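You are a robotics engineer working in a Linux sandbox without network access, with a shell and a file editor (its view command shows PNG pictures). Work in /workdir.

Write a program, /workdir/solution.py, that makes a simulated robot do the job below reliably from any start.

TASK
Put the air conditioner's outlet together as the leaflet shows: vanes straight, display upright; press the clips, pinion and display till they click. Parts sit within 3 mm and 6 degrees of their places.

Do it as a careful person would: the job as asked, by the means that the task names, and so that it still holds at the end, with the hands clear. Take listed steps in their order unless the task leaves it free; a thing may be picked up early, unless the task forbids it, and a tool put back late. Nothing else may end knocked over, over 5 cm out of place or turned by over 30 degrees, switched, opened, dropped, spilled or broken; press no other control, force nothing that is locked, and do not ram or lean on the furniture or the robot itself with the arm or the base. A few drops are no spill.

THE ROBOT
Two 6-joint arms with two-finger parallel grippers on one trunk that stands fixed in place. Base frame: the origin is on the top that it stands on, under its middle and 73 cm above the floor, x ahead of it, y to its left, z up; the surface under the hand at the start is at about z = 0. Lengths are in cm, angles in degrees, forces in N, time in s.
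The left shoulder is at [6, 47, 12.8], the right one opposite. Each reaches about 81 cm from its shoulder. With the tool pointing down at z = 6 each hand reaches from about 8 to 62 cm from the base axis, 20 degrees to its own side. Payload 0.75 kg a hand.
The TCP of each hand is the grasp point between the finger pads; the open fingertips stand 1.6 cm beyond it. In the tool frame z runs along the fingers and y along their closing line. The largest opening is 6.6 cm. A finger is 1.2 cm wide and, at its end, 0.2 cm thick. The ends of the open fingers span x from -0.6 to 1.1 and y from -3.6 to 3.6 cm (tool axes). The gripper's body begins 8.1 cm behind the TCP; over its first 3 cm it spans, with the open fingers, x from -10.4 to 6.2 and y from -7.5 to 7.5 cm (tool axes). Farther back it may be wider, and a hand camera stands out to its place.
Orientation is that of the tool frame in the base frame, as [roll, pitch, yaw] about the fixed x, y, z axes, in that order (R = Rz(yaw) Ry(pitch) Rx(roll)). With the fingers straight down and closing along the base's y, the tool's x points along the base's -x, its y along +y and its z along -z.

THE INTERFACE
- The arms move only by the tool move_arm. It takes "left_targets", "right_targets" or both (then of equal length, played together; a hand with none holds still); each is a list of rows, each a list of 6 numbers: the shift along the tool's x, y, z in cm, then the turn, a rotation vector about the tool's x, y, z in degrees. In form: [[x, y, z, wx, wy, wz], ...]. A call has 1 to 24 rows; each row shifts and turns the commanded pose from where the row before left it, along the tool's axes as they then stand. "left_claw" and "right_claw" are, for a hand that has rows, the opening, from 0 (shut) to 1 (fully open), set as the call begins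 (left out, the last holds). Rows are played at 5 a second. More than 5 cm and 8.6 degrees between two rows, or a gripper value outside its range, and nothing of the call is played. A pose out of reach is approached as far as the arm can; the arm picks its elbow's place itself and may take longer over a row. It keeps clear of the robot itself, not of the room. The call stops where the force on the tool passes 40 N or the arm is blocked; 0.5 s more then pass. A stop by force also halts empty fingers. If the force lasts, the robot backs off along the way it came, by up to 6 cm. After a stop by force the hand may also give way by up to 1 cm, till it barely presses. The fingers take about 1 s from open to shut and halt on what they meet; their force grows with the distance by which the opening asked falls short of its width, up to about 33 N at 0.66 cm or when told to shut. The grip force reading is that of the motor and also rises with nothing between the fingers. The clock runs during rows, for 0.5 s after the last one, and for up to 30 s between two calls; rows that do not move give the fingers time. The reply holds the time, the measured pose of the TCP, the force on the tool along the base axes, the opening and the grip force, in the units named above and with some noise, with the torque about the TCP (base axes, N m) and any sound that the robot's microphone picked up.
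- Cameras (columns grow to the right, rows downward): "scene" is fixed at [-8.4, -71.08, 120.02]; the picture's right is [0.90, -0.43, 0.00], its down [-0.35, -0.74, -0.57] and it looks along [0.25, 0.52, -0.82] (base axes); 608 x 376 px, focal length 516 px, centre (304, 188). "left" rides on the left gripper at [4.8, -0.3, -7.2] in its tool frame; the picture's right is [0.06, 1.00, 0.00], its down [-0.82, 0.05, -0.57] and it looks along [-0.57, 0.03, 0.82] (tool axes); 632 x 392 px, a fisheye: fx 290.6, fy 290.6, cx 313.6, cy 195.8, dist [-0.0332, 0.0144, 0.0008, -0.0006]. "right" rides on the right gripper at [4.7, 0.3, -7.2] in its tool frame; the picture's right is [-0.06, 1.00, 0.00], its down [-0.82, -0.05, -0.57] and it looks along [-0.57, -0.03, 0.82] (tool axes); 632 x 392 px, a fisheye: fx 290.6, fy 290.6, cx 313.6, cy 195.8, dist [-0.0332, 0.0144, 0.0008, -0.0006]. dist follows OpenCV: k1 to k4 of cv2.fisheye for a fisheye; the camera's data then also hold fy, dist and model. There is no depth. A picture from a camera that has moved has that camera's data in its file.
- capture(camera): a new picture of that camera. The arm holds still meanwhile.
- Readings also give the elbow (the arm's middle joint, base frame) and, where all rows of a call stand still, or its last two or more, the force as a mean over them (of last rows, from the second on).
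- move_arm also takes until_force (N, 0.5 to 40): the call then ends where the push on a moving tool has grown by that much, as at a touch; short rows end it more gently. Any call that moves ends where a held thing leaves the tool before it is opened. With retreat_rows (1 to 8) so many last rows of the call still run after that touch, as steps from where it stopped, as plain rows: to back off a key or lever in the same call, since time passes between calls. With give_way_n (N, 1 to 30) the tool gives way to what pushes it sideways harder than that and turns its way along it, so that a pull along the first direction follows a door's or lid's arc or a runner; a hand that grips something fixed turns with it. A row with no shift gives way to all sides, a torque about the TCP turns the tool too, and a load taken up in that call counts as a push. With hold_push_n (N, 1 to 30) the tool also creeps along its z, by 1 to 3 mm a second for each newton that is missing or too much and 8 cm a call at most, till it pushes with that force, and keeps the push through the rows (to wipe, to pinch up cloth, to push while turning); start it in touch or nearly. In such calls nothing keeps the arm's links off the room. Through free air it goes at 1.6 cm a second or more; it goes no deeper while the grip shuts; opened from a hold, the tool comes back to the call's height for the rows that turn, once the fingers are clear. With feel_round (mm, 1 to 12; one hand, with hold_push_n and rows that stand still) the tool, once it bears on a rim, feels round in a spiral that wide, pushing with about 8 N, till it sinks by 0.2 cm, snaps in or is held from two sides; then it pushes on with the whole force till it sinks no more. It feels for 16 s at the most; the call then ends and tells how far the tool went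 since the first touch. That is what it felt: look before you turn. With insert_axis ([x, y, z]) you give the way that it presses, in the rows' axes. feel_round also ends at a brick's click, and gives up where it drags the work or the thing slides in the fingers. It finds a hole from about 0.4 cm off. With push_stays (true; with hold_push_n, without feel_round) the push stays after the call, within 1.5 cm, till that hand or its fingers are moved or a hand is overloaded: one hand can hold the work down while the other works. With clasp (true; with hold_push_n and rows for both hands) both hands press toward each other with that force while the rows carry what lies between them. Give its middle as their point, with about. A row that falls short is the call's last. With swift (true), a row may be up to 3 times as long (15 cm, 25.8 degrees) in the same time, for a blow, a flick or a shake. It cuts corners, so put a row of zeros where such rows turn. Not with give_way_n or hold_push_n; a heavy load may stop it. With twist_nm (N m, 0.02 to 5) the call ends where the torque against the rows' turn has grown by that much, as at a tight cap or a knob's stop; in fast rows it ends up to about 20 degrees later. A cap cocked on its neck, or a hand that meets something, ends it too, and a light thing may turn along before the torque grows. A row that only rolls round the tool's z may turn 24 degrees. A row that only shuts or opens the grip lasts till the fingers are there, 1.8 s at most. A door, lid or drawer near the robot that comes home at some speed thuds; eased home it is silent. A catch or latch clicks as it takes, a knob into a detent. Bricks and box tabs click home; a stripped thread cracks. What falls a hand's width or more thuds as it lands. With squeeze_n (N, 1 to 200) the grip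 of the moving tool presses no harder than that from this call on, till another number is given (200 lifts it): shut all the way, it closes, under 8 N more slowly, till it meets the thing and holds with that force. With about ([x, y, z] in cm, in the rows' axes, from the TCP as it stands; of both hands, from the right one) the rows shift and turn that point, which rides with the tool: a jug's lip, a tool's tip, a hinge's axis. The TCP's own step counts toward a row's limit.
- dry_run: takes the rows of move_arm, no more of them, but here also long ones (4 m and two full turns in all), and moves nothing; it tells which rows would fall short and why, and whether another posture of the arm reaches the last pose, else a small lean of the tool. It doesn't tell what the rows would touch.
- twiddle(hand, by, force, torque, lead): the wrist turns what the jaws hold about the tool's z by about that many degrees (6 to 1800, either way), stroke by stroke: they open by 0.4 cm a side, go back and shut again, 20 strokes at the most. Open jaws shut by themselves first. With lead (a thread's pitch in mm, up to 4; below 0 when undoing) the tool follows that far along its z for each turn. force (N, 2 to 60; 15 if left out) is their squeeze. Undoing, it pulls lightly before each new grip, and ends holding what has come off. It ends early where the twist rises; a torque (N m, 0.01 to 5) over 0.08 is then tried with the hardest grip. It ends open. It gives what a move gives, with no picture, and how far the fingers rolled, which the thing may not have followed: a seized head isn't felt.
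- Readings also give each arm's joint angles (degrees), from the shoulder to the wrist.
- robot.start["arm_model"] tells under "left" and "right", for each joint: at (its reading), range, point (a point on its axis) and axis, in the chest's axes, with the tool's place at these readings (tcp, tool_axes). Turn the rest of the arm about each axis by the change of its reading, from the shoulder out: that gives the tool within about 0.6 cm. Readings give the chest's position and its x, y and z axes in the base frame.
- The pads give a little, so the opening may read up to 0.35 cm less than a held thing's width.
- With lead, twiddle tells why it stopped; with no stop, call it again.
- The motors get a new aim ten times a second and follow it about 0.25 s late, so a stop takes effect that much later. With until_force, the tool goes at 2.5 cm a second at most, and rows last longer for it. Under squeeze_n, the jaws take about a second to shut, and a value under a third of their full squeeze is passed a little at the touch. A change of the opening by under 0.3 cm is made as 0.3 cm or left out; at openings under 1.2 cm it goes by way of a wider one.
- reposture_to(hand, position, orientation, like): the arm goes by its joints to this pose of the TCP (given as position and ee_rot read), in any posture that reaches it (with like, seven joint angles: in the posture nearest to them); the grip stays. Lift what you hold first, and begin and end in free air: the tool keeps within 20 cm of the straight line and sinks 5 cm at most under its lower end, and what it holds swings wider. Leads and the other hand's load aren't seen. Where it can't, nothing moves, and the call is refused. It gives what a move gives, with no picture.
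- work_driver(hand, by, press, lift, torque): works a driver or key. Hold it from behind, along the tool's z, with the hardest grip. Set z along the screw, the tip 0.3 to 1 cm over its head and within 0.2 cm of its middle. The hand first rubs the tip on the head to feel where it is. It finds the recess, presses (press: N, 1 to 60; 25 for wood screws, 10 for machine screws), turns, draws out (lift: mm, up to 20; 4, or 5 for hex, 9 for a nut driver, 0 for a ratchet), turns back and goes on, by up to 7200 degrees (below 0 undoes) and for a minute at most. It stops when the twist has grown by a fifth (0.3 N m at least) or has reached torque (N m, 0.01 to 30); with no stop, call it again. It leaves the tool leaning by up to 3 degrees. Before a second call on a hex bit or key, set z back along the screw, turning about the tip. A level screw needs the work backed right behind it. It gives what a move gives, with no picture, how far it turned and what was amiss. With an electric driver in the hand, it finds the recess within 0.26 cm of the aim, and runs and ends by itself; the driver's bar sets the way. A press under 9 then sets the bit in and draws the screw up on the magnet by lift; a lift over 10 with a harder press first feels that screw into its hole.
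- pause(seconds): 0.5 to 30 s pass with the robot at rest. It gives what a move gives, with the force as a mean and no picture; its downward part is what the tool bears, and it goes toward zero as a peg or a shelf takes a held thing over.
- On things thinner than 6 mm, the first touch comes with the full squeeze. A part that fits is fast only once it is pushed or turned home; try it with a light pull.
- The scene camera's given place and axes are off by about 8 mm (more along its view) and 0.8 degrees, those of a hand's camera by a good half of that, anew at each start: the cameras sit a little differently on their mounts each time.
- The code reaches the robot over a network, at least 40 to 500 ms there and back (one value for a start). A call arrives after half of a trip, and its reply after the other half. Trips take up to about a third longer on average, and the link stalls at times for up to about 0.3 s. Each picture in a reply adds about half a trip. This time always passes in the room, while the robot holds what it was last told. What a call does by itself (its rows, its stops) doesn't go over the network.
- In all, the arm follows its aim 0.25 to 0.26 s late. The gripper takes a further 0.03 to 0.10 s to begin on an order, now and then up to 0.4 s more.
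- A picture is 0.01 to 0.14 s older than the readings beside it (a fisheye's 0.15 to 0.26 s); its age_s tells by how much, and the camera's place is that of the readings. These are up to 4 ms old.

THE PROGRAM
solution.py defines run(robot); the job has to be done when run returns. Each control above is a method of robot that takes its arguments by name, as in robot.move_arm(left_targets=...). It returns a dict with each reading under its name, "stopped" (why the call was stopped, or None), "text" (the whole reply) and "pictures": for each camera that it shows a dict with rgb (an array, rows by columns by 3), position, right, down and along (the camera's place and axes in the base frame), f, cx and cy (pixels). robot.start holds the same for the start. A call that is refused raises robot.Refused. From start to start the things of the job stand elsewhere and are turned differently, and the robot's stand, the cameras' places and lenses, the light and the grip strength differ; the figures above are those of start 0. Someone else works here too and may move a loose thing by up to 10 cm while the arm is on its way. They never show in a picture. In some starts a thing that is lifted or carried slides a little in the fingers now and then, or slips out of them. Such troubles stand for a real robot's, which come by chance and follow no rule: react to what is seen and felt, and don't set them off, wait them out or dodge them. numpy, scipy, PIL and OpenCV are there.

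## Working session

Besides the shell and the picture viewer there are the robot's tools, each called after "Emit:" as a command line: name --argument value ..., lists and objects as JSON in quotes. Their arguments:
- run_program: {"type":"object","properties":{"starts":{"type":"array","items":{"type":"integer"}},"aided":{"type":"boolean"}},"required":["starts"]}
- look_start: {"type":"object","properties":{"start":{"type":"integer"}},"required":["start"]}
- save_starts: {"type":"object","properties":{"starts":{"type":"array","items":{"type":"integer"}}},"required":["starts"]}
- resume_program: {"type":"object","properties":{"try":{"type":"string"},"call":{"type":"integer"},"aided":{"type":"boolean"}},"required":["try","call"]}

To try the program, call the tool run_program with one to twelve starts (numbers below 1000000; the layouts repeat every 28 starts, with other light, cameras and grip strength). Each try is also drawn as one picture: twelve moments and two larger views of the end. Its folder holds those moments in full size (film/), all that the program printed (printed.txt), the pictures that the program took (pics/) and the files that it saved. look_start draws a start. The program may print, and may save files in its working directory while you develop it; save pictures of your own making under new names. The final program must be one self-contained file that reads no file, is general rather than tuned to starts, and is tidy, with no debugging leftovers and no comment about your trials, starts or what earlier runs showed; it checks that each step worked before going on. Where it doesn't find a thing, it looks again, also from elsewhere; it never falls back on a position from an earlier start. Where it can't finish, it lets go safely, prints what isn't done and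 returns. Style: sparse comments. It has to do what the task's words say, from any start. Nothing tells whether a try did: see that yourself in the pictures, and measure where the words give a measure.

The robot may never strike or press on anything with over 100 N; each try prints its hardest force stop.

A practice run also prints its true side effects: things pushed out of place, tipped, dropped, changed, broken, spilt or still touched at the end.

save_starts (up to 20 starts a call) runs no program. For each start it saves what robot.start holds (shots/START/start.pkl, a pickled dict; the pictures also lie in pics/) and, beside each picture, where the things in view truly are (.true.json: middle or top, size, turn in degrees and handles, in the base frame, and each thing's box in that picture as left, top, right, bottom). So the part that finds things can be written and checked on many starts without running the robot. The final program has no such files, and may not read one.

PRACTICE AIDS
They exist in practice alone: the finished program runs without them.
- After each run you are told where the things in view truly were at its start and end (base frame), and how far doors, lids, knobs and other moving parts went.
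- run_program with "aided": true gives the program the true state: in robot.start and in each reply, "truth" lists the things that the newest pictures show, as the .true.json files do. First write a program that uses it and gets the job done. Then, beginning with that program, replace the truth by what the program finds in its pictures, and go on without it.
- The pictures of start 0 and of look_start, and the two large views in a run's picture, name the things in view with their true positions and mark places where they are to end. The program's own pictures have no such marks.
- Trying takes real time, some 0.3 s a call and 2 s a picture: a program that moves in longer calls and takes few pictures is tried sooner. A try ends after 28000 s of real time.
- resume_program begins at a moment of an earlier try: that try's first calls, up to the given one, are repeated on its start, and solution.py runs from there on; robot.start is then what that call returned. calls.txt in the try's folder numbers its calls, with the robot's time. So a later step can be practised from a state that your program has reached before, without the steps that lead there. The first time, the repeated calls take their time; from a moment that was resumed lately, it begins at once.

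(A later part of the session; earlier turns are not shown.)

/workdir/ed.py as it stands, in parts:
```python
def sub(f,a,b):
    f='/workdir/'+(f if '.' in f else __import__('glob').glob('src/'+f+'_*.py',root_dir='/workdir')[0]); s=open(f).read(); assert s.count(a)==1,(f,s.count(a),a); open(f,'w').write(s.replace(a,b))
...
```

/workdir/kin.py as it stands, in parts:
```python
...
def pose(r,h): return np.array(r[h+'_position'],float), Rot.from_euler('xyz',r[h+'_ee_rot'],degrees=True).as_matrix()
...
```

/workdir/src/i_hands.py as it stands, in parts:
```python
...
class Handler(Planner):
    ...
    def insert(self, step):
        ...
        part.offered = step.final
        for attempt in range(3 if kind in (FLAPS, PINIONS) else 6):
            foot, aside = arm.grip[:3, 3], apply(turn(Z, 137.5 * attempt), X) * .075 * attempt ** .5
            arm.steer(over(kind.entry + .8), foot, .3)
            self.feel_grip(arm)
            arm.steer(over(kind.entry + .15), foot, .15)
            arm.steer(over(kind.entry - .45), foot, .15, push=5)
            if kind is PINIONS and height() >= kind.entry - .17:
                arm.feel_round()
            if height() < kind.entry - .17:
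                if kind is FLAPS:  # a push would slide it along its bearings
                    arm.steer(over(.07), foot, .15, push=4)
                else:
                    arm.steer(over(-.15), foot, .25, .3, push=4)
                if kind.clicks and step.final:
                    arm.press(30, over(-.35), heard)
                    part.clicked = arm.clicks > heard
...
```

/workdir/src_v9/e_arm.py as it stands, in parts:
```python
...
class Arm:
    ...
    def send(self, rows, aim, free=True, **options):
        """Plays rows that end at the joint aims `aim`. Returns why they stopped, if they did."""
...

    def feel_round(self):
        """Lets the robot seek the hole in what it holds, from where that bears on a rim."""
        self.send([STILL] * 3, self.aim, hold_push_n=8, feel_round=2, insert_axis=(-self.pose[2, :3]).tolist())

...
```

```bash
cd /workdir && sed -n 40,204p src/b_parts.py
```

```text
    return Shape([rod(0, 0, .64, 0, 2.07, BLACK), rod(0, 0, .64, 2.07, 2.56, BLACK, .13),
                  prism(blade, -.118, .118, BLACK, axis=1), box(.3, 3.77, -.118, .118, 0, 2.98, BLACK),
                  rod(CRANK, 0, .49, 2.98, 3.18, BLACK, sides=12), rod(CRANK, 0, .205, 3.18, 4.12, BLACK, sides=8),
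                  rod(CRANK, 0, .205, 4.12, 4.36, BLACK, .05, sides=8)])


def bar_shape():
    ends = [-6.2] + [(i - 1.5) * 3.5 + k * .33 for i in range(4) for k in (-1, 1)] + [6.2]
    s = [box(-.65, -.33, -6.2, 6.2, 0, .4, GREY), box(.33, .65, -6.2, 6.2, 0, .4, GREY)]
    s += [box(-.33, .33, a, b, 0, .4, GREY) for a, b in zip(ends[::2], ends[1::2])]
    return Shape(s + [box(-.45, .45, -.64, .64, .4, 2.4, GREY)])


def flap_shape():
    section = [(-3.69, -.24), (-3.69, -.15), (-2.4, .4), (-.8, .66), (.2, .5), (.8, .08), (.8, -.2), (-1, -.35)]
    return Shape([prism(section, -14.13, 14.13, WHITE, axis=1, round_=True),
                  rod(0, 0, .28, -16, -14.1, WHITE, axis=1, sides=12), rod(0, 0, .28, 14.1, 16, WHITE, axis=1, sides=12)])


def clip_shape():
    return Shape([box(-1.35, 1.35, -.6, .6, 1.06, 1.5, BLUE), box(-1.35, -1.07, -.6, .6, 0, 1.06, BLUE),
                  box(1.07, 1.35, -.6, .6, 0, 1.06, BLUE)], .07)


def motor_shape():
    return Shape([box(-2.21, -1.1, -.75, .75, 0, 1.67, (42, 64, 116)), rod(0, 0, 1.4, 0, 1.9, STEEL, sides=24),
                  rod(0, 0, .45, 1.9, 2.1, BRASS), rod(0, 0, .25, 2.1, 2.9, BRASS, sides=12)])


def pinion_shape():
    return Shape([rod(0, 0, .25, 0, .01, BLACK), rod(0, 0, .65, .005, .86, CREAM), rod(0, 0, 1.07, .86, 1.7, CREAM, sides=24)],
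                 rough=.04)


def display_shape():
    return Shape([box(-2.8, 2.8, -1.6, 1.6, 0, 2.2, (46, 46, 46)), box(-2.32, 2.32, -1.3, 1.3, 2.2, 2.21, (34, 34, 36)),
                  box(-1.39, -1.0, -.54, .54, 2.21, 2.22, (95, 166, 194))])


@lru_cache(40)
def fingers_shape(opening):
    """Both fingers in tool axes; only their straight front part is matched with pictures."""
    def ring(side, x0, x1, y0, y1, z):
        return [(x, side * (opening / 2 + y), z) for x, y in ((x0, y0), (x1, y0), (x1, y1), (x0, y1))]

    s = []
    for side in (-1, 1):
        rings = [ring(side, -.19, .81, 0, .15, TIP), ring(side, -1.83, 1.72, .45, 2.21, -3),
                 ring(side, -2.8, 2.7, .6, 2.7, -4.8), ring(side, -2.4, 2.3, .6, 2.7, -8.1)]
        s += [Solid(a, b, (34, 34, 34)) for a, b in zip(rings, rings[1:])]
    shape = Shape(s, .06)
    shape.outer &= shape.points[:, 2] > -2.2
    return shape


TIP = 1.62
PAD = np.array([.31, 0, TIP])
HOUSING, VANE, BAR, FLAP = housing_shape(), vane_shape(), bar_shape(), flap_shape()
CLIP, MOTOR, PINION, DISPLAY = clip_shape(), motor_shape(), pinion_shape(), display_shape()
DISPLAY_MARK = [(-1.2, y, 2.22) for y in (-.3, 0, .3)]
MOTOR_MARK = list(product((-2.15, -1.6), np.linspace(-.75, .75, 7), (.1, .8, 1.6)))
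FLAP_ENDS, BAR_RUNGS = flap_shape(), bar_shape()
FLAP_ENDS.outer &= abs(FLAP_ENDS.points[:, 1]) > 14.05
BAR_RUNGS.outer &= abs(BAR_RUNGS.tangents[:, 1]) < .5
TRAY = Shape([box(-2.78, 13.53, -8.58, 8.58, 0, .8, WOOD)])
TRAY_HALF = (TRAY.hi - TRAY.centre)[:2]
TRAY_PEGS = [move(8.8 * row, 4.2 * (i - 1.5), .8) for row in (0, 1) for i in range(4)]
BAR_REST = Shape([box(-4.5, 4.5, -4, -3, 0, 1.2, WOOD), box(-4.5, 4.5, 3, 4, 0, 1.2, WOOD), box(-.7, .7, -3, 3, 0, .45, WOOD)])
FLAP_REST = Shape([box(-4.55, .95, y - .5, y + .5, 0, 1.2, WOOD) for y in (-9, 9)] + [box(-2.45, -1.1, -8.5, 8.5, 0, .6, WOOD)])
LEAFLET = Shape([prism([(0, 0), (12, 27.5), (13, 0)], -20.7, 20.7, (230, 222, 210), axis=1),
                 box(13, 25, -20.7, 20.7, 0, .2, WHITE)], .7)
LEAFLET_ZONE = Shape([prism([(42, 0), (54, 27.5), (75, 27.5), (75, 0)], -34, 34, WHITE, axis=1)], .7)
PALM = Shape([box(-2.4, 2.4, -7.5, 7.5, -11.1, -8.1, BLACK), box(-10.4, 6.2, -3.5, 3.5, -14, -8.1, BLACK),
              box(3.8, 6, -1.5, 1.5, -8.1, -7, BLACK), box(-5, 5, -5, 5, -23, -11.1, BLACK)], .7)
POLE = Shape([rod(0, 0, 4.6, 0, 4.5, BLACK), rod(0, 0, 2.4, 4.5, 60, BLACK)], .7)
ARM_BASE = Shape([rod(0, 0, 10.2, 0, 1, BLACK), rod(0, 0, 6.6, 1, 9.5, BLACK), rod(0, 0, 4.8, 9.5, 18, BLACK)], .7)


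PITCHES = np.arange(-180, 180, 5)
Grasps = namedtuple('Grasps', 'poses widths costs fitting')


class Kind:
    """A sort of part: how it is first found lying, which turns leave it alike, and where it can be pinched.

    A pinch is a point, a closing axis, a width and a cost. The first `fitting` of them serve to put it in its place,
    which guides it over the last `entry` cm. It may be let go on the table `slop` degrees off its stance.
    """

    def __init__(self, name, shape, usual, twins, pinches, entry, fitting=1, prop=0, slop=15, clicks=False):
        self.name, self.shape, self.twins, self.pinches = name, shape, [np.eye(4), *twins], pinches
        self.usual = usual
        self.entry, self.fitting, self.prop, self.slop, self.clicks = entry, fitting, prop, slop, clicks

    @cached_property
    def any_way(self):
        """The stances that differ from each other."""
        found = []
        for stance in self.shape.stances[0]:
            if all(angle((stance @ twin)[2, :3], other[2, :3]) > 20 for twin in self.twins for other in found):
                found.append(stance)
        return found

    @cached_property
    def grasps(self):
        """Poses of the tool on the part, for each pinch from all round its closing axis."""
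        found = []
        for (i, (point, axis, width, cost)), sign, shallow in product(enumerate(self.pinches), (1, -1), (0, .3, .6)):
            down = -Z if abs(axis[2]) < .5 else X
            fingers = fingers_shape(round(width + .15, 2))
            probes = fingers.points[fingers.points[:, 2] > -3][::5]
            for pitch in PITCHES:
                G = np.eye(4)
                G[:3, :3] = turn(axis, pitch)[:3, :3] @ np.c_[np.cross(sign * axis, down), sign * axis, down]
                G[:3, 3] = point - G[:3, :3] @ (PAD + (shallow - .5) * Z)
                free = self.shape.distance(apply(G, probes)).min() > -.03
                found.append((G, width, cost + 5 * shallow if free else np.inf, i < self.fitting and abs(pitch) <= 30))
        return Grasps(*map(np.array, zip(*found)))


UPRIGHT, HALF_TURN = [np.eye(4)], [turn(Z, 180)]
VANES = Kind('vane', VANE, UPRIGHT, [],
             [((.1, 0, 3.8), Y, .24, 0), ((.2, 0, 4), X, 3.15, 3), ((0, 0, 2.6), Z, 5.2, 5), ((1.565, 0, 1.4), X, 4.41, 12)],
             1.69, slop=0)
BARS = Kind('link bar', BAR, UPRIGHT + [turn(Y, 96)], HALF_TURN,
            [((0, 0, 1.45), X, .9, 0), ((0, 0, 1.45), Y, 1.28, 1)], 1.18, fitting=2, prop=8, slop=25)
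FLAPS = Kind('flap', FLAP, UPRIGHT, [], [((-1.445, y, -.15), X, 4.49, abs(y) / 3) for y in (0, -3, 3)]
             + [((0, y, .05), X, .56, 15) for y in (-15.3, 15.3)], 1., fitting=3, prop=3, slop=0)
CLIPS = Kind('clip', CLIP, [turn(X, 90)], HALF_TURN,
             [((0, 0, .95), X, 2.7, 0), ((0, 0, 1.2), Y, 1.2, 2)] + [((x, 0, .75), Z, 1.5, 4) for x in (-1.18, 1.18)]
             + [((x, 0, .45), X, .28, 12) for x in (-1.21, 1.21)], .96, clicks=True)
MOTORS = Kind('motor', MOTOR, UPRIGHT, [], [((0, 0, 1.55), apply(turn(Z, a), Y), 2.8, abs(a) / 20) for a in (0, -30, 30)]
              + [((-.4, 0, 1.2), X, 3.61, 3), ((0, 0, 1.45), Z, 2.9, 8)] + [((0, 0, 2.65), axis, .5, 12) for axis in (X, Y)],
              .79, fitting=3)
PINIONS = Kind('pinion', PINION, UPRIGHT, [turn(Z, a) for a in range(30, 360, 30)],
               [((0, 0, 1.25), apply(turn(Z, a), Y), 2.16, 0) for a in range(0, 180, 30)], .8, fitting=6, clicks=True)
DISPLAYS = Kind('display', DISPLAY, UPRIGHT, [], [((0, 0, 1.72), Y, 3.2, 0), ((0, 0, 1.72), X, 5.6, 3)], .79, clicks=True)

Seat = namedtuple('Seat', 'name kind at')
VANE_SEATS = [Seat('vane %d' % (i + 1), VANES, (PEG_X, y, DECK)) for i, y in enumerate(PEG_Y)]
SEATS = [*VANE_SEATS,
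         Seat('left link bar', BARS, (PEG_X + CRANK, 7.5, DECK + 3.18)),
         Seat('right link bar', BARS, (PEG_X + CRANK, -7.5, DECK + 3.18)),
         Seat('flap', FLAPS, (POST_X, 0, SLOT + .48)),
         Seat('left clip', CLIPS, (POST_X, POST_Y, POST_TOP - .96)),
         Seat('right clip', CLIPS, (POST_X, -POST_Y, POST_TOP - .96)),
         Seat('motor', MOTORS, (*MOTOR_AT, DECK)),
         Seat('pinion', PINIONS, (*MOTOR_AT, DECK + 2.1)),
         Seat('display', DISPLAYS, (*DISPLAY_AT, DECK))]


class Part(Body):
    def __init__(self, kind, pose=None):
        super().__init__(kind.shape, pose)
        self.kind, self.seat, self.lost_at, self.misses = kind, None, None, []
        self.handled = self.fallen = self.faint = self.offered = self.clicked = False

    def lose(self, where):
        self.pose, self.seat, self.lost_at, self.fallen = None, None, where * (1, 1, 0), True

    def miss(self):
        """Notes that it could not be taken. After three times it is sought anew, first elsewhere."""
        self.misses.append(self.middle)
        if len(self.misses) % 3 == 0:
            self.lose(self.middle)
```

```bash
cd /workdir && cat src/d_find.py
```

```text
# ---------------------------------------------------------------- finding things by colour

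def tones(rgb):
    """Redness, blueness and brightness, on a log scale."""
    c = np.log(np.asarray(rgb, np.float32) + 6)
    return np.stack([c[..., 0] - c[..., 1], c[..., 2] - c[..., 1], c[..., 1]], -1)


def likeness(seen, expected):
    hue = np.sqrt(dot(expected[..., :2], expected))
    off = seen - expected
    along = dot(off[..., :2], expected) / (hue + .05)
    loose = .055 + .08 * hue + .1 * np.clip(4 - expected[..., 2], 0, 1)
    d = (off[..., 0] ** 2 + off[..., 1] ** 2 - .75 * along ** 2) / loose ** 2 + (off[..., 2] / .3) ** 2
    return 1 / (1 + (d / 6) ** 2)


GRID = np.stack(np.meshgrid(np.arange(-6, 66, .5), np.arange(-57, 54, .5), [0]), -1)[:, :, 0]
TABLE_TOP = (GRID[..., 0] > -2) & (GRID[..., 1] < 44)


def rectangle(field, half, yaws):
    """The pose of the rectangle that best covers the positive part of a field over the table."""
    n = int(norm(half) + 4)
    spots = np.stack(np.meshgrid(*[np.arange(-n, n + .1, .5)] * 2, [0]), -1)[:, :, 0]
    best = []
    for yaw in yaws:
        outside = (abs(spots @ turn(Z, yaw)[:3, :2]) - half).max(-1)
        kernel = np.where(outside < 0, 1, -1.0 * (outside < 2.5))
        score = cv2.filter2D(field.astype(np.float32), -1, kernel, borderType=cv2.BORDER_CONSTANT)
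        best.append((score.max(), move(GRID.reshape(-1, 3)[score.argmax()]) @ turn(Z, yaw)))
    return max(best, key=lambda b: b[0])[1]


def overhead(finders, colour, height):
    """Over the table: 1 where the pictures show this colour, -1 where they show bare table."""
    total, count = 0, .01
    for finder in finders:
        pixels = finder.view.project(GRID + height * Z)
        seen = finder.view.sample(pixels, finder.maps)
        weight = finder.view.sample(pixels, finder.weight) * finder.view.inside(pixels)
        total = total + weight * (likeness(seen[..., :3], tones(colour)) * (1 - seen[..., 3]) - seen[..., 3])
        count = count + weight
    return total / count


class Finder:
    """Looks in one view for things that stand out from the table, the tray and the housing."""

    def __init__(self, view, tint, housing, known):
        self.view, self.known, self.rng = view, [housing, *known], np.random.default_rng(0)
        self.pixels = np.stack(np.meshgrid(*[np.arange(0., n, 2) for n in view.size]), -1)
        rays = view.rays(self.pixels.reshape(-1, 2))
        depth, which, colour = cast(view.eye, rays, self.known + view.covers)
        spot = (view.eye + rays * depth[:, None]).reshape(*self.pixels.shape[:2], 3)
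        which, shade = which.reshape(spot.shape[:2]), tones(colour)[:, 2].reshape(spot.shape[:2])
        seen = tones(view.image) - tint
        coarse = seen[::2, ::2]
        near = view.inside(self.pixels, 4) & (norm(spot - view.eye, axis=-1) < 55) & \
            (spot[..., :2] > GRID[0, 0, :2] - 2).all(-1) & (spot[..., :2] < GRID[-1, -1, :2] + 2).all(-1)
        table = near & (which < 0) & (coarse[..., 0] - coarse[..., 1] > .2)
        floor = near & (which == 0) & (abs(shade - tones(FLOOR)[2]) < .001)
        levels = np.r_[coarse[table, 2] - tones(TABLE)[2], coarse[floor, 2] - tones(FLOOR)[2], 0]
        seen[..., 2] -= np.median(levels)

        def full(mask):
            return cv2.resize(mask.astype(np.float32), tuple(view.size), interpolation=cv2.INTER_NEAREST)

        def shrunk(mask, n):
            return cv2.erode(mask.astype(np.uint8), np.ones((n, n), np.uint8)) > 0

        red, blue, bright = np.moveaxis(seen - (0, 0, tones(TABLE)[2]), -1, 0)
        d = (np.minimum(red - blue - .3 + .25 * np.clip(bright, 0, .5), 0) / .06) ** 2 + (np.minimum(red + blue + .03, 0) / .04) ** 2 \
            + (np.maximum(bright - .35, 0) / .15) ** 2 + (np.minimum(bright + .6, 0) / .2) ** 2
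        usual = 1 / (1 + (d / 4) ** 2)
        if floor.sum() > 50:
            level = np.where(floor, coarse[..., 2], np.median(coarse[floor, 2]))
            level = full(cv2.medianBlur(np.clip(level * 40, 0, 255).astype(np.uint8), 25)) / 40
            d = ((seen[..., 2] - level) / .1) ** 2 + (norm(seen[..., :2] - tones(FLOOR)[:2], axis=-1) / .08) ** 2
            usual = np.where(full(floor) > 0, 1 / (1 + (d / 4) ** 2), usual)
        tray = near & np.isin(which, [k for k, body in enumerate(self.known) if body.shape is TRAY])
        deck = near & (which == 0) & (abs(spot[..., 2] - DECK) < .005)
        white = np.dstack([seen[..., :2], np.minimum(seen[..., 2] + .4, tones(WHITE)[2])])
        usual = np.select([full(tray) > 0, full(deck) > 0], [likeness(seen, tones(WOOD)), likeness(white, tones(WHITE))], usual)
        self.open = shrunk(near & (which < 0), 3) | shrunk(floor | deck, 3) | shrunk(tray, 3)
        self.ground = np.where(floor | deck | tray, spot[..., 2], 0)
        self.maps = np.dstack([seen, usual]).astype(np.float32)
        self.weight = full(self.open)

    def score(self, shape, poses, most=120):
        """For each pose, the share of the shape's outline that is filled with its colours, less that which is not."""
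        points, normals, colours, areas = (a[:most] for a in shape.skin)
        turns = poses[:, :3, :3].transpose(0, 2, 1)
        points, normals = points @ turns + poses[:, None, :3, 3], normals @ turns
        look = self.view.eye - points
        shown = np.maximum(dot(look, normals), 0) * areas / dot(look, look) ** 1.5
        pixels = self.view.project(points)
        seen = self.view.sample(pixels, self.maps)
        like = likeness(seen[..., :3], tones(shaded(colours, normals[..., 2])))
        gain = ((like * (2 - seen[..., 3]) - 1) * shown * self.view.sample(pixels, self.weight)).sum(1)
        return gain / shown.sum(1) ** .5 / shown.sum(1).mean() ** .5

    def patches(self, shape, around, reach):
        """Groups of pixels that have the shape's colours and are unlike their surroundings."""
        coarse = self.maps[::2, ::2]
        _, _, colours, areas = shape.skin
        kinds = [c for c in np.unique(colours, axis=0) if areas[(colours == c).all(1)].sum() > .1 * areas.sum()]
        like = np.max([likeness(coarse[..., :3], tones(shaded(c, np.array(up)))) for c in kinds for up in (0, 1)], 0)
        mask = (like * (1 - coarse[..., 3]) > .5) & self.open
        if around is not None:
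            mask &= norm(self.view.on_plane(self.pixels, around[2]) - around, axis=-1) < reach
        count, labels = cv2.connectedComponents(cv2.dilate(mask.astype(np.uint8), np.ones((2, 2), np.uint8)))
        sizes = np.bincount(labels[mask], minlength=count)
        return [np.argwhere(mask & (labels == k)) for k in np.argsort(-sizes)[:10] if sizes[k] >= 6]

    def guesses(self, shape, stance, patch, n, prop):
        rng = self.rng
        poses = nudges(np.c_[np.zeros((n, 5)), rng.uniform(-180, 180, n)], 0 * X) @ stance
        if prop:
            lean = np.c_[np.zeros((n, 3)), rng.normal(0, prop, (n, 2)), np.zeros(n)] * (rng.random((n, 1)) < .5)
            poses = nudges(lean, 0 * X) @ poses
        row, column = patch[rng.integers(len(patch), size=n)].T
        poses[:, 2, 3] = self.ground[row, column] - (poses[:, 2, :3] @ shape.corners.T).min(1)
        points = (poses[:, :3, :3] @ shape.skin[0][rng.integers(len(shape.skin[0]), size=n), :, None])[..., 0]
        poses[:, :2, 3] = (self.view.on_plane(self.pixels[row, column], points[:, 2] + poses[:, 2, 3]) - points)[:, :2]
        return poses

    def climb(self, shape, poses, prop):
        size = np.array([.3, .3, .03 * prop, .3 * prop, .3 * prop, 25 / (1 + shape.radius)]) * (1 + shape.radius / 8)
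        for scale in (1.5, 1, .7, .45, .3):
            poses = np.repeat(poses, 100 // len(poses), 0)
            v = self.rng.normal(size=(len(poses), 6)) * size * scale
            v[::10] = 0
            poses = nudges(v, poses[:, :3, :3] @ shape.centre + poses[:, :3, 3]) @ poses
            poses[:, 2, 3] -= np.minimum((poses[:, 2, :3] @ shape.corners.T).min(1) + poses[:, 2, 3], 0)
            scores = self.score(shape, poses)
            poses = poses[np.argsort(-scores)[:5]]
        return poses[0]

    def tally(self, body):
        """How well a body's colours match the picture's, and how much of it is in sight."""
        corners = self.view.project(apply(body.pose, body.shape.corners))
        (u0, v0), (u1, v1) = corners.min(0), corners.max(0)
        pixels = np.stack(np.meshgrid(np.linspace(u0, u1, 45), np.linspace(v0, v1, 45)), -1).reshape(-1, 2)
        rays = self.view.rays(pixels)
        _, which, colour = cast(self.view.eye, rays, [body])
        pixels, rays, colour = pixels[which == 0], rays[which == 0], colour[which == 0]
        shown = self.view.inside(pixels) & (cast(self.view.eye, rays, [body, *self.known, *self.view.covers])[1] == 0)
        if shown.sum() < 10:
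            return 0.0, 0.0
        return likeness(self.view.sample(pixels[shown], self.maps)[:, :3], tones(colour[shown])).mean(), shown.mean()

    def bluest(self, poses, points):
        """The pose that lays a part's blue mark on the bluest pixels, or else one that turns its top away."""
        seen = self.view.sample(self.view.project(np.array([apply(pose, points) for pose in poses])), self.maps)
        away = [pose[:3, 2] @ unit(self.view.eye - apply(pose, points[0])) < .25 for pose in poses]
        return poses[np.where(away, .15, np.clip(seen[..., 1] - seen[..., 0], 0, .6).mean(1)).argmax()]

    def by_its_ends(self, pose):
        """Slides a flap along its length to where its ends show best. Returns its support and its pose."""
        steps, found = np.arange(-1, 1, .07), [(0, 0)]
        for anchor in range(-6, 7, 2):
            lines = Outline(self.view, [Body(FLAP_ENDS, pose @ move(anchor * Y))], self.known)
            if len(lines) > 20:
                scores = lines.agreement(np.array([move(y * pose[:3, 1]) for y in steps]))
                found.append((scores.max() - .01 * abs(anchor), anchor + steps[scores.argmax()]))
        pose = pose @ move(max(found)[1] * Y)
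        D, support, _ = fit(self.view, [Body(FLAP, pose)], pose[:3, 3], spread(pose, .1, .5), self.known, spans=(4, 2.5))
        ends = Outline(self.view, [Body(FLAP_ENDS, D @ pose)], self.known)
        return support * min(ends.support() * min(len(ends) / 40, 1) / .7, 1), D @ pose

    def search(self, shape, stances, prop=0, around=None, reach=0, most=3):
        """Sightings of a shape that lies in any of these stances, the best first."""
        def start(patch, stance):
            n = np.clip(4 * len(patch), 150, 800) * (1 + bool(prop)) / len(stances) ** .5
            poses = self.guesses(shape, stance, patch, int(n), prop)
            scores = self.score(shape, poses, 70)
            return scores.max(), poses[np.argsort(-scores)[:10]]

        starts = [sorted((start(patch, stance) for stance in stances), key=lambda s: -s[0])
                  for patch in self.patches(shape, around, reach)]
        found = []
        for ranked in sorted(starts, key=lambda r: -r[0][0])[:most]:
            for _, poses in ranked[:6]:
                pose = self.climb(shape, poses, prop)
                if self.score(shape, pose[None], 400)[0] > .03:
                    found.append(self.check(shape, pose, prop))
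                    if found[-1].merit > .25:
                        found[-1] = max(found[-1], self.check(shape, turn(Z, 180, found[-1].middle) @ found[-1].pose, prop))
        return sorted(found, reverse=True)

    def hunt(self, kind, around=None, reach=0):
        """Sightings of a part that may lie any way up, or lean on something."""
        return [s for prop in (0, 8) for s in self.search(kind.shape, kind.any_way, prop, around, reach, 2)]

    def check(self, shape, pose, prop=0, shift=.25, seated=False):
        """Fits a shape near a pose, and says how well the picture bears it out."""
        def fitted(pose):
            D, support, _ = fit(self.view, [Body(shape, pose)], apply(pose, shape.centre), cov, self.known, 1 + 3 * (shift > .6), (4, 2.5))
            return support, D @ pose

        cov = spread(np.eye(4), [shift, shift, .1 + .05 * prop], [1 + .2 * prop, 1 + .2 * prop, 2 + 15 / shape.radius])
        support, pose = fitted(pose)
        if shape is FLAP:
            support, pose = max((.4 * support, pose), self.by_its_ends(pose), key=lambda r: r[0])
        if shape is BAR and not seated:  # any long edge bears out its sides
            support = min(support, Outline(self.view, [Body(BAR_RUNGS, pose)], self.known).support(self.known, .5) + .1)
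        if shape is DISPLAY and pose[2, 2] > .5:
            pose = self.bluest([pose, pose @ HALF_TURN[0]], DISPLAY_MARK)
        if shape is MOTOR and abs(pose[2, 2]) > .5:
            turned = self.bluest([pose @ turn(Z, a) for a in range(0, 360, 5)], MOTOR_MARK)
            if norm(gap(pose, turned)[3:]) > 8:
                support, pose = max((support - .1, pose), fitted(turned), key=lambda r: r[0])
        body = Body(shape, pose)
        match, shown = self.tally(body)
        sunk = 0 if seated else min(lowest([body]), clearance([body], self.known[:1]), clearance([body], self.known[1:]) + .4)
        return Sighting(body, support * match * min(1, shown / .6) * np.clip(1.6 + 2 * sunk, .5, 1), support * min(1, shown / .6))

    def at_rest(self, shape, sighting):
        """A loose part, moved along the line of sight onto what is under it. It lies flat unless it is seen to lean."""
        def grounded(pose):
            ray = (self.view.eye - middle) / (self.view.eye - middle)[2]
            poses = [move((rise - lowest([Body(shape, pose)])) * ray) @ pose for rise in np.arange(0, 5, .1)]
            return next((T for T in poses if clearance([Body(shape, T)], self.known) > -.08), pose)

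        pose, middle, ups = sighting.pose, sighting.middle, shape.stances[0][:, 2, :3]
        level = move(middle) @ swivel(pose[:3, :3] @ ups[(ups @ pose[2, :3]).argmax()], Z) @ move(-middle) @ pose
        options = (self.check(shape, grounded(level)), .1), (self.check(shape, grounded(pose), 3), .05), (sighting, 0)
        best = max(options, key=lambda option: option[0].merit + option[1])[0]
        if shape is DISPLAY:
            best.pose = self.bluest([best.pose @ turn(a, 180, shape.centre) for a in (0 * X, X, Y, Z)], DISPLAY_MARK)
        return best


class Sighting:
    """`support` tells how well the picture bears out the outline; `merit` also counts the colours."""

    def __init__(self, body, merit, support):
        self.pose, self.middle, self.merit, self.support = body.pose, body.middle, merit, support

    def __lt__(self, other):
        return self.merit < other.merit
```

```bash
cd /workdir && cp -r src src_v10 && cat > tmp/e1.py <<'EOF'
from ed import *
sub('e', '''    def feel_round(self):
        """Lets the robot seek the hole in what it holds, from where that bears on a rim."""
        self.send([STILL] * 3, self.aim, hold_push_n=8, feel_round=2, insert_axis=(-self.pose[2, :3]).tolist())''',
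'''    def feel_round(self, millimetres):
        """Lets the robot seek the hole in what it holds, from where that bears on a rim."""
        self.send([STILL] * 3, self.aim, hold_push_n=8, feel_round=millimetres, insert_axis=(-self.pose[2, :3]).tolist())''')
sub('i', 'arm.feel_round()', 'arm.feel_round(4 if attempt or arm.failures else 2)')
sub('d', 'return gain / shown.sum(1) ** .5 / shown.sum(1).mean() ** .5', 'return gain / np.sqrt(shown.sum(1) * shown.sum(1).mean() + 1e-18)')
EOF
PYTHONPATH=$PYTHONPATH:/workdir python3 tmp/e1.py && cat src/c_vision.py src/f_bench.py
```

```text
# ---------------------------------------------------------------- pictures and edge fitting

class View:
    """A picture with the pose of its camera."""

    def __init__(self, picture, pose):
        self.rgb = np.asarray(picture['rgb'])
        self.focal = np.array([picture['f'], picture['fy']])
        self.centre = np.array([picture['cx'], picture['cy']])
        self.dist = np.array(picture['dist'])
        self.pose = pose
        self.size = np.array(self.rgb.shape[1::-1])
        self.covers = []

    @property
    @lru_cache(2)
    def image(self):
        return cv2.GaussianBlur(self.rgb.astype(np.float32), (0, 0), .6)

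    @property
    @lru_cache(2)
    def slopes(self):
        """Colour gradients, relative to the brightness round about."""
        soft = cv2.GaussianBlur(self.image, (0, 0), 1.0)
        level = cv2.GaussianBlur(self.image.mean(2), (0, 0), 2.0)[..., None] + 25
        return [cv2.Sobel(soft, cv2.CV_32F, dx, 1 - dx) / level / 2 for dx in (1, 0)]

    @property
    def eye(self):
        return self.pose[:3, 3]

    def bend(self, t):
        k, t = self.dist, t * t
        return 1 + t * (k[0] + t * (k[1] + t * (k[2] + t * k[3])))

    def project(self, points):
        back = inv(self.pose)
        x, y, z = back[:3, :3] @ np.reshape(points, (-1, 3)).T + back[:3, 3:]
        r = np.sqrt(x * x + y * y) + 1e-12
        t = np.arctan2(r, z)
        pixels = self.centre[:, None] + self.focal[:, None] * (t * self.bend(t) / r) * (x, y)
        return pixels.T.reshape(*np.shape(points)[:-1], 2)

    def rays(self, pixels):
        p = (np.asarray(pixels, float) - self.centre) / self.focal
        r = np.hypot(p[..., 0], p[..., 1]) + 1e-12
        t = r
        for _ in range(5):
            t = r / self.bend(t)
        return np.concatenate([p * (np.sin(t) / r)[..., None], np.cos(t)[..., None]], -1) @ self.pose[:3, :3].T

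    def on_plane(self, pixels, z=0.0):
        d = self.rays(pixels)
        return self.eye + d * ((z - self.eye[2]) / np.minimum(d[..., 2], -1e-3))[..., None]

    def inside(self, pixels, margin=3):
        ok = ((pixels > margin) & (pixels < self.size - 1 - margin)).all(-1)
        return ok & (norm(pixels - self.centre, axis=-1) < self.size[0] / 2 - 8 - margin)

    def sample(self, pixels, image=None):
        p = pixels.astype(np.float32)
        flat = p.reshape(-1, 2)
        pad = np.zeros((1000 - len(flat) % 1000, 2), np.float32)
        image = self.image if image is None else image
        out = cv2.remap(image, np.vstack([flat, pad]).reshape(-1, 1000, 2), None, cv2.INTER_LINEAR,
                        borderMode=cv2.BORDER_REPLICATE)
        return out.reshape(-1, *image.shape[2:])[:len(flat)].reshape(p.shape[:-1] + image.shape[2:])


def camera_pose(picture):
    T = move(picture['position'])
    T[:3, :3] = Rotation.from_matrix(np.array([picture['right'], picture['down'], picture['along']]).T).as_matrix()
    return T


class Outline:
    """The edges of some bodies that a view should show, with the contrast expected across each."""

    def __init__(self, view, bodies, others=(), limit=2500):
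        parts = []
        for k, body in enumerate(bodies):
            s = body.shape
            look = apply(inv(body.pose), view.eye) - s.points
            f1, f2 = (look * s.n1).sum(1) > 0, (look * s.n2).sum(1) > 0
            i = np.flatnonzero(np.where(s.soft, f1 != f2, f1 | f2) & s.outer)
            parts.append((apply(body.pose, s.points[i]), s.tangents[i] @ body.pose[:3, :3].T, np.full(len(i), k), i))
        points, tangents, owner, index = (np.concatenate(column) for column in zip(*parts))
        pixels = view.project(points)
        along = view.project(points + .01 * tangents) - pixels
        reach = norm(points - view.eye, axis=1)
        keep = np.flatnonzero(view.inside(pixels) & (norm(along, axis=1) * reach > .003 * view.focal[0]))
        keep = keep[::1 + len(keep) // limit]
        points, pixels, reach = points[keep], pixels[keep], reach[keep]
        normals = unit(along[keep])[:, ::-1] * (1, -1)
        scene = [*bodies, *others]
        n = len(keep)
        rays = view.rays(np.vstack([pixels, pixels + 1.2 * normals, pixels - 1.2 * normals]))
        depth, which, colour = cast(view.eye, rays, scene)
        depth, colour = depth.reshape(3, n), colour.reshape(3, n, 3)
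        contrast = colour[1] - colour[2]
        step = np.clip(depth[2] - depth[1], -.8, .8)
        plain = norm(contrast, axis=1) < 8
        contrast[plain] = (colour[1] * np.where(abs(step) > .45, .1 * step, 0)[:, None])[plain]
        level = (colour[1] + colour[2]).mean(1) / 2 + 25
        good = (depth[0] > reach - .06) & (norm(contrast, axis=1) > 3) & (depth[1:].min(0) > reach - 1.2)
        covers = [c for c in view.covers if not any(c is b for b in bodies)]
        if covers:
            wide = view.rays(np.vstack([pixels + 4 * normals, pixels - 4 * normals]))
            far, hit, _ = cast(view.eye, wide, covers)
            good &= ~((hit >= 0) & (far < np.tile(reach, 2) + .3)).reshape(2, n).any(0)
        self.view = view
        self.points, self.normals, self.pixels = points[good], normals[good], pixels[good]
        self.contrast, self.strength = unit(contrast[good]), (norm(contrast, axis=1) / level)[good]
        hues = colour[1:] / colour[1:].mean(2, keepdims=True)
        self.hue = (unit(hues[0] - hues[1]) * (norm(hues[0] - hues[1], axis=1, keepdims=True) > .2))[good]
        self.owner, self.index = owner[keep][good], index[keep][good]
        self.weight = np.clip(self.strength / .5, .3, 1)
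        self.leeway = 1.2 + bodies[0].shape.rough * view.focal[0] / norm(bodies[0].middle - view.eye)

    def __len__(self):
        return len(self.points)

    def agreement(self, motions, most=200):
        """How well the picture's gradients follow the outline under each of many motions."""
        i = slice(None, None, 1 + len(self) // most)
        moved = self.points[i] @ motions[:, :3, :3].transpose(0, 2, 1) + motions[:, None, :3, 3]
        pixels = self.view.project(moved)
        gx, gy = (dot(self.view.sample(pixels, slope), self.contrast[i]) for slope in self.view.slopes)
        nx, ny = self.normals[i].T
        across = np.maximum(gx * nx + gy * ny - .7 * abs(gx * ny - gy * nx), 0)
        return across / (across + .05 + .3 * np.minimum(self.strength[i], 1)) @ self.weight[i] / self.weight[i].sum()

    def candidates(self, span):
        """Up to three likely places of each edge along its normal: offsets (px) and qualities."""
        s = np.arange(-span - 1.5, span + 1.51, .5)
        profile = self.view.sample(self.pixels[:, None] + s[:, None] * self.normals[:, None])
        line, light = dot(profile, self.contrast[:, None]), dot(profile, np.ones(3) / 3)
        hue = dot(profile, self.hue[:, None]) / (light + 10)
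        level = (light[:, 4:] + light[:, :-4]) / 2 + 25
        rise = np.maximum(line[:, 4:] - line[:, :-4], (hue[:, 4:] - hue[:, :-4]) * (level - 15))
        a, b, c = rise[:, :-2], rise[:, 1:-1], rise[:, 2:]
        relative = np.maximum(b - 2.5, 0) / level[:, 1:-1]
        quality = relative / (relative + .03 + .2 * np.minimum(self.strength, 1)[:, None]) * ((b >= a) & (b > c))
        offset = s[3:-3] + np.clip(.25 * (a - c) / np.minimum(a - 2 * b + c, -1e-6), -.25, .25)
        best = np.argsort(-quality, axis=1)[:, :3]
        return np.take_along_axis(offset, best, 1), np.take_along_axis(quality, best, 1)

    def match(self, found, shift, sigma):
        """Residuals to the most likely candidates, and their weights."""
        offset, quality = found
        miss = offset - shift[:, None]
        likely = quality / (1 + (miss / sigma) ** 2) ** 2
        rows, best = np.arange(len(miss)), likely.argmax(1)
        return miss[rows, best], likely[rows, best] * self.weight

    def sensitivity(self, about):
        """Pixels along each normal per cm and per degree of a motion round `about`."""
        g = np.stack([((self.view.project(self.points + .001 * e) - self.pixels) * self.normals).sum(1) / .001
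                      for e in (X, Y, Z)], 1)
        return np.hstack([g, np.radians(np.cross(self.points - about, g))])

    def support(self, behind=(), own=0.0):
        """The share of the outline that the picture bears out.

        Edges that the bodies `behind` would explain count for little, and it falls if under `own` are left.
        """
        if len(self) < 8:
            return 0.0
        offset, quality = self.candidates(self.leeway + .8)
        weight = self.weight
        if behind:
            one, other = (cast(self.view.eye, self.view.rays(self.pixels + k * self.normals), behind)[2] for k in (-4, 4))
            weight = np.where(norm(one - other, axis=1) > 20, .1 * weight, weight)
        borne = (np.minimum(quality / .55, 1) * (abs(offset) < self.leeway)).max(1)
        return float(borne @ weight / max(weight.sum(), own * self.weight.sum()))


def spread(pose, shift, tilt):
    """Covariance of a motion, from deviations (cm, degrees) along the axes of `pose`."""
    A = np.zeros((6, 6))
    A[:3, :3] = pose[:3, :3] * shift
    A[3:, 3:] = pose[:3, :3] * tilt
    return A @ A.T


def fit(view, bodies, about, cov, others=(), tries=0, spans=(7, 4, 2.5)):
    """The common motion of `bodies`, round `about` with prior `cov`, that lays their edges on the picture's.

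    Returns the motion, the share of the outline borne out, and the covariance that is left.
    """
    def outline(v):
        D = nudge(v, about)
        return Outline(view, [Body(b.shape, D @ b.pose) for b in bodies], others)

    def refine(v):
        info = prior
        for span in spans:
            lines = outline(v)
            if len(lines) < 12:
                return 0.0, v, prior
            found, J, step = lines.candidates(span), lines.sensitivity(about + v[:3]), np.zeros(6)
            trust = min(.5, 150 / len(lines)) * (1.2 / lines.leeway) ** 2
            for sigma in np.linspace(span * .6, span * .3, 4):
                miss, w = lines.match(found, J @ step, sigma)
                info = (J.T * w * trust) @ J + prior
                step += np.linalg.solve(info, J.T @ (w * trust * miss) - prior @ (v + step))
            v = gap(np.eye(4), nudge(step, about + v[:3]) @ nudge(v, about), about)
        return outline(v).support(), v, info

    prior = np.linalg.inv(cov)
    starts = [np.zeros(6)]
    lines = outline(starts[0]) if tries else ()
    if len(lines) >= 12:
        rng = np.random.default_rng(len(lines))
        root, pool = np.linalg.cholesky(cov), np.zeros((1, 6))
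        for scale in (1.0, .35, .15):
            pool = np.vstack([pool, np.repeat(pool, 480 // len(pool), 0) + scale * rng.normal(size=(480, 6)) @ root.T])
            score = lines.agreement(nudges(pool, about)) - .002 * ((pool @ prior) * pool).sum(1)
            pool = pool[np.argsort(-score)[:12]]
        starts += list(pool[:3 * tries:3])
    support, v, info = max(map(refine, starts), key=lambda r: r[0] - .002 * r[1] @ prior @ r[1])
    return nudge(v, about), support, np.linalg.inv(info)


# ---------------------------------------------------------------- the bench: moving about and looking

AWAY = move(120, 0, 0)


def hand(pose, opening):
    return [Body(fingers_shape(round(opening, 2)), pose), Body(PALM, pose)]


class Bench:
    def __init__(self, robot):
        self.robot = robot
        self.left, self.right = self.arms = Arm(robot, 'left'), Arm(robot, 'right')
        self.housing = None
        self.fixtures = [Body(POLE, np.eye(4))] + [Body(ARM_BASE, move(*arm.shoulder[:2], 0)) for arm in self.arms]
        self.leaflet, self.flap_rest, self.tray = Body(LEAFLET_ZONE, np.eye(4)), Body(FLAP_REST, AWAY), Body(TRAY, AWAY)
        self.fixtures += [self.flap_rest, self.tray]
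        self.parts = [Part(VANES, AWAY @ peg) for peg in TRAY_PEGS]
        self.parts += map(Part, (BARS, BARS, FLAPS, CLIPS, CLIPS, MOTORS, PINIONS, DISPLAYS))
        self.mishaps = []

    def things(self, *but):
        but = [None, *but, *(arm.held for arm in self.arms)]
        return [b for b in (self.housing, *self.parts, *self.fixtures, self.leaflet) if b not in but and b.pose is not None]

    def load(self, arm, pose=None):
        pose = arm.pose if pose is None else pose
        return [Body(arm.held.shape, pose @ arm.grip)] if arm.held else []

    def room(self, arm, pose, opening=None):
        """How far the hand at `pose`, and what it holds, stay from everything else."""
        ours = hand(pose, round(arm.width if opening is None else opening)) + self.load(arm, pose)
        return min(lowest(ours), clearance(ours, self.things(), 3.0))

    def reaches(self, arm, pose):
        q = arm.joints_for(pose)
        return arm.in_range(q) and norm(arm.predict(q)[:3, 3] - pose[:3, 3]) < .2

    def swing(self, arm, A, B):
        """Joint angles for a way round the arm's own base, from pose A to pose B."""
        def polar(T):
            q = arm.joints_for(T)
            wrist = arm.chain(q)[1][4, 0] - arm.shoulder
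            return np.r_[q[0], norm(wrist[:2]), wrist[2], q[3:]], q

        (a, qa), (b, qb) = polar(A), polar(B)
        n = int(max(abs(qa - qb).max() / 7, norm(A[:3, 3] - B[:3, 3]) / 3)) + 2
        path = []
        for t in (1 - np.cos(np.linspace(0, np.pi, n + 1)[1:])) / 4 + np.linspace(0, .5, n + 1)[1:]:
            p = a + t * (b - a)
            q = arm.solve(move(arm.shoulder + (p[1], 0, p[2] - arm.hand)) @ facing(0))
            path.append(np.r_[p[0], q[1:3], p[3:]])
        return path

    def routes(self, arm, goal):
        def raised(T, height):
            low = lowest(hand(T, round(arm.width)) + self.load(arm, T))
            return move(0, 0, max(height - low, 0)) @ T

        def drawn(T, reach):
            now = norm(T[:2, 3] - arm.shoulder[:2])
            return move(arm.outward(T) * (np.clip(now, 0 if reach > 90 else 23, reach) - now)) @ T

        yield self.swing(arm, arm.pose, goal)
        for reach, ahead in ((99, 0), (42, 0), (30, 0), (99, 6)):
            for height in (5.5, 9.5, 13):
                A, B = raised(arm.pose, height), raised(goal, height)
                stops = [A, *(move(ahead * X) @ drawn(T, reach) for T in (A, B)), B]
                legs = [self.swing(arm, a, b) for a, b in zip(stops, stops[1:]) if norm(a - b) > .01]
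                yield arm.line(A, 2) + sum(legs, []) + arm.line(goal, 1.5, B)

    def route(self, arm, goal):
        """The first way to `goal` that keeps clear of things and of the robot."""
        ends = [(T[:3, 3], self.room(arm, T)) for T in (arm.pose, goal)]

        def clear(q, share):
            T = arm.predict(q)
            wanted = min([2.5] + [room - .15 + .4 * norm(T[:2, 3] - p[:2]) for p, room in ends])
            return q[4] > 8 and self.room(arm, T) >= min(wanted, share * wanted)

        for share in (1, .5):
            for path in self.routes(arm, goal):
                if all(clear(q, share) for q in path) and self.allowed(arm, path):
                    return [a + t * (b - a) for a, b in zip([arm.q, *path], path) for t in np.arange(share, 1.1, share)]

    def follow(self, arm, path):
        if path is None:
            raise Trouble('the %s arm has no free way' % arm.side, 20)
        reason = arm.play(path)
        if reason:
            raise Trouble(reason, 0 if 'left the tool' in reason else 3)

    def travel(self, arm, goal):
        self.park(self.arms[arm is self.left])
        self.follow(arm, self.route(arm, goal))

    def check_descent(self, arm, goal):
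        if not self.allowed(arm, arm.line(move(1.5 * Z) @ goal, 2) + [arm.joints_for(move(-.4 * Z) @ goal)]):
            raise Trouble('the %s arm would meet the robot' % arm.side, 20)

    def allowed(self, arm, path):
        poses = [arm.chain(q)[0] for q in [arm.q, *path[:-1][::-(1 + len(path) // 20)][::-1], path[-1]]]
        rows = [[float(v) for v in (*D[:3, 3], *rotvec(D))] for D in (inv(A) @ B for A, B in zip(poses, poses[1:]))]
        return "robot's body" not in self.robot.dry_run(**{arm.side + '_targets': rows})['text']

    def rest(self, arm):
        return move(arm.shoulder + (24, 0, 5)) @ facing(0)

    def park(self, arm):
        if norm(arm.pose[:3, 3] - self.rest(arm)[:3, 3]) > 6:
            self.follow(arm, self.route(arm, self.rest(arm)))

    def overlook(self, arm, point, distance, yaw=None, lean=0):
        """Brings the hand to where its camera has `point` in plain view."""
        self.park(self.arms[arm is self.left])
        radial, attempts = arm.bearing(point), 0
        yaw = radial if yaw is None else yaw
        for extra, swerve in product((0, 10, 20, 30, 40), (0, 30, -30, 60, -60, 90, -90)):
            T = turn(apply(turn(Z, radial), Y), -extra) @ facing(yaw + swerve, lean)
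            T = move(point - apply(T, arm.mount[:3, 3] + distance * unit((-.25, 0, 1)))) @ T
            way_back = np.arange(0, max(norm((T[:3, 3] - arm.shoulder)[:2]) - 42, 1), 3)
            if attempts < 8 and self.reaches(arm, T) and all(self.room(arm, move(-d * arm.outward(T)) @ T) > 1.5 for d in way_back):
                attempts += 1
                path = self.route(arm, T)
                if path:
                    return self.follow(arm, path)
        raise Trouble('the %s camera cannot be brought over (%.0f, %.0f)' % (arm.side, *point[:2]))

    def look(self, arm):
        """A picture from the hand. Where the housing shows in it, the arm learns where it truly is."""
        view = arm.capture()
        view.covers = hand(arm.pose, arm.width)[:1] + self.load(arm)
        if self.housing is None:
            return view
        others = [b for b in self.things() if b is not self.housing]
        if len(Outline(view, [self.housing], others)) > 150:
            cov = arm.predict(arm.q, doubt=True) + np.diag([.06] * 3 + [.2] * 3) ** 2
            unsure = np.trace(cov[:3, :3]) > .25 ** 2
            D, support, left = fit(view, [self.housing], arm.pose[:3, 3], cov, others, tries=4 * unsure)
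            if support > (.62 if unsure else .52):
                arm.learn(inv(D) @ arm.pose, left)
                view.pose = arm.pose @ arm.mount
                view.covers = hand(arm.pose, arm.width)[:1] + self.load(arm)
                if len(arm.tints) < 6:
                    arm.tints.append(self.tint(view))
        return view

    def tint(self, view):
        """The camera's colour cast, from how it shows the housing."""
        points = apply(self.housing.pose, HOUSING.skin[0][HOUSING.skin[1][:, 2] > .9])
        pixels = view.project(points)
        _, which, colour = cast(view.eye, unit(points - view.eye), self.things() + view.covers)
        shown = view.inside(pixels) & (which == 0)
        return np.median(tones(view.sample(pixels[shown])) - tones(colour[shown]), 0) * (1, 1, 0)

    # calibration

    def fit_mount(self, arm):
        """Finds the camera's true place on the hand from the outline of the fingers at several openings."""
        def explain(shots):
            mount, cov, supports = arm.mount, spread(np.eye(4), .45, .35), []
            for view, fingers in shots:
                view.pose = arm.pose @ mount
                D, support, left = fit(view, [Body(fingers, arm.pose)], view.eye, cov, tries=0 if supports else 4)
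                mount, cov = inv(arm.pose) @ inv(D) @ view.pose, left + spread(np.eye(4), .01, .02)
                supports.append(support)
            return np.mean(supports), mount

        for least in (.87, .8, .7):
            shots = []
            for opening in (4, 2, .6, arm.OPEN):
                arm.set_fingers(opening)
                shots.append((arm.capture(), fingers_shape(round(arm.width, 2))))
            support, mount = max((explain(shots[i:] + shots[:i]) for i in range(4)), key=lambda r: r[0])
            if support > least:
                arm.mount = mount
                return
            self.travel(arm, turn(Z, -20 * arm.sign, arm.shoulder) @ arm.pose)
        raise Trouble('the %s camera could not be calibrated' % arm.side)

    def spot_housing(self, view):
        """The likeliest pose of the housing: the patch of its size that is least like the table."""
        points = GRID + Z
        pixels = view.project(points)
        colour = view.sample(pixels)
        hidden = cast(view.eye, unit(points.reshape(-1, 3) - view.eye), view.covers)[1].reshape(GRID.shape[:2]) >= 0
        warmth = (colour[..., 0] - colour[..., 2]) / (colour[..., 0] + colour[..., 2] + 10)
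        seen = view.inside(pixels) & ~hidden & (colour.mean(-1) > 45) & (abs(GRID - (25, 0, 0)) < (25, 40, 1)).all(-1)
        cold, warm = np.percentile(warmth[seen], (8, 70))
        return rectangle(np.clip((cold + warm - 2 * warmth) / (warm - cold), -1, 1) * seen, (6.42, 20.2), range(-20, 21, 2))

    def find_housing(self, arm):
        for y, yaw, distance in ((0, 20, 32), (6, 35, 30), (-3, 5, 34), (3, 50, 28)):
            self.overlook(arm, np.array([24, -arm.sign * y, 0]), distance, arm.sign * yaw)
            view = arm.capture()
            view.covers = hand(arm.pose, arm.width)[:1]
            guess = self.spot_housing(view)
            D, support, left = fit(view, [Body(HOUSING, guess)], guess[:3, 3], spread(np.eye(4), [.8, .8, 1.2], [3, 3, 2]), tries=6)
            if support > .65:
                seen = D @ guess
                if self.housing is None:
                    self.housing = Body(HOUSING, flat(seen))
                arm.learn(self.housing.pose @ inv(seen) @ arm.pose, spread(np.eye(4), .15, .3))
                return
        raise Trouble('the housing was not found')

    def calibrate(self, arm):
        self.fit_mount(arm)
        self.find_housing(arm)
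        stations = [(8, 26, 20, 0), (16, 22, 70, 0), (16, 20, -20, 0), (12, 24, 40, 30), (5, 18, 110, 0), (0, 18, 60, 25),
                    (18, 18, 20, -20), (10, 17, 0, 0)]
        for y, distance, yaw, lean in stations:
            with suppress(Trouble):
                self.overlook(arm, apply(self.housing.pose, (0, -arm.sign * y, 0)), distance, arm.sign * yaw, lean)
                self.look(arm)
        if len(arm.fixes) < 4:
            raise Trouble('the %s arm could not be calibrated' % arm.side)

    def settle_frame(self):
        """Shifts all that is known so that the arms' bases stand where the robot says they do."""
        a, b = (arm.shoulder + arm.learnt[3][10:13] for arm in self.arms)
        told = (self.left.shoulder + self.right.shoulder) / 2
        W = move(*told[:2], 0) @ turn(Z, 90 - heading(a - b)) @ move(*-(a + b)[:2] / 2, 0)
        self.housing.pose = W @ self.housing.pose
        for arm in self.arms:
            arm.fixes = [(q, W @ pose, noise) for q, pose, noise in arm.fixes]
            arm.digest()
```

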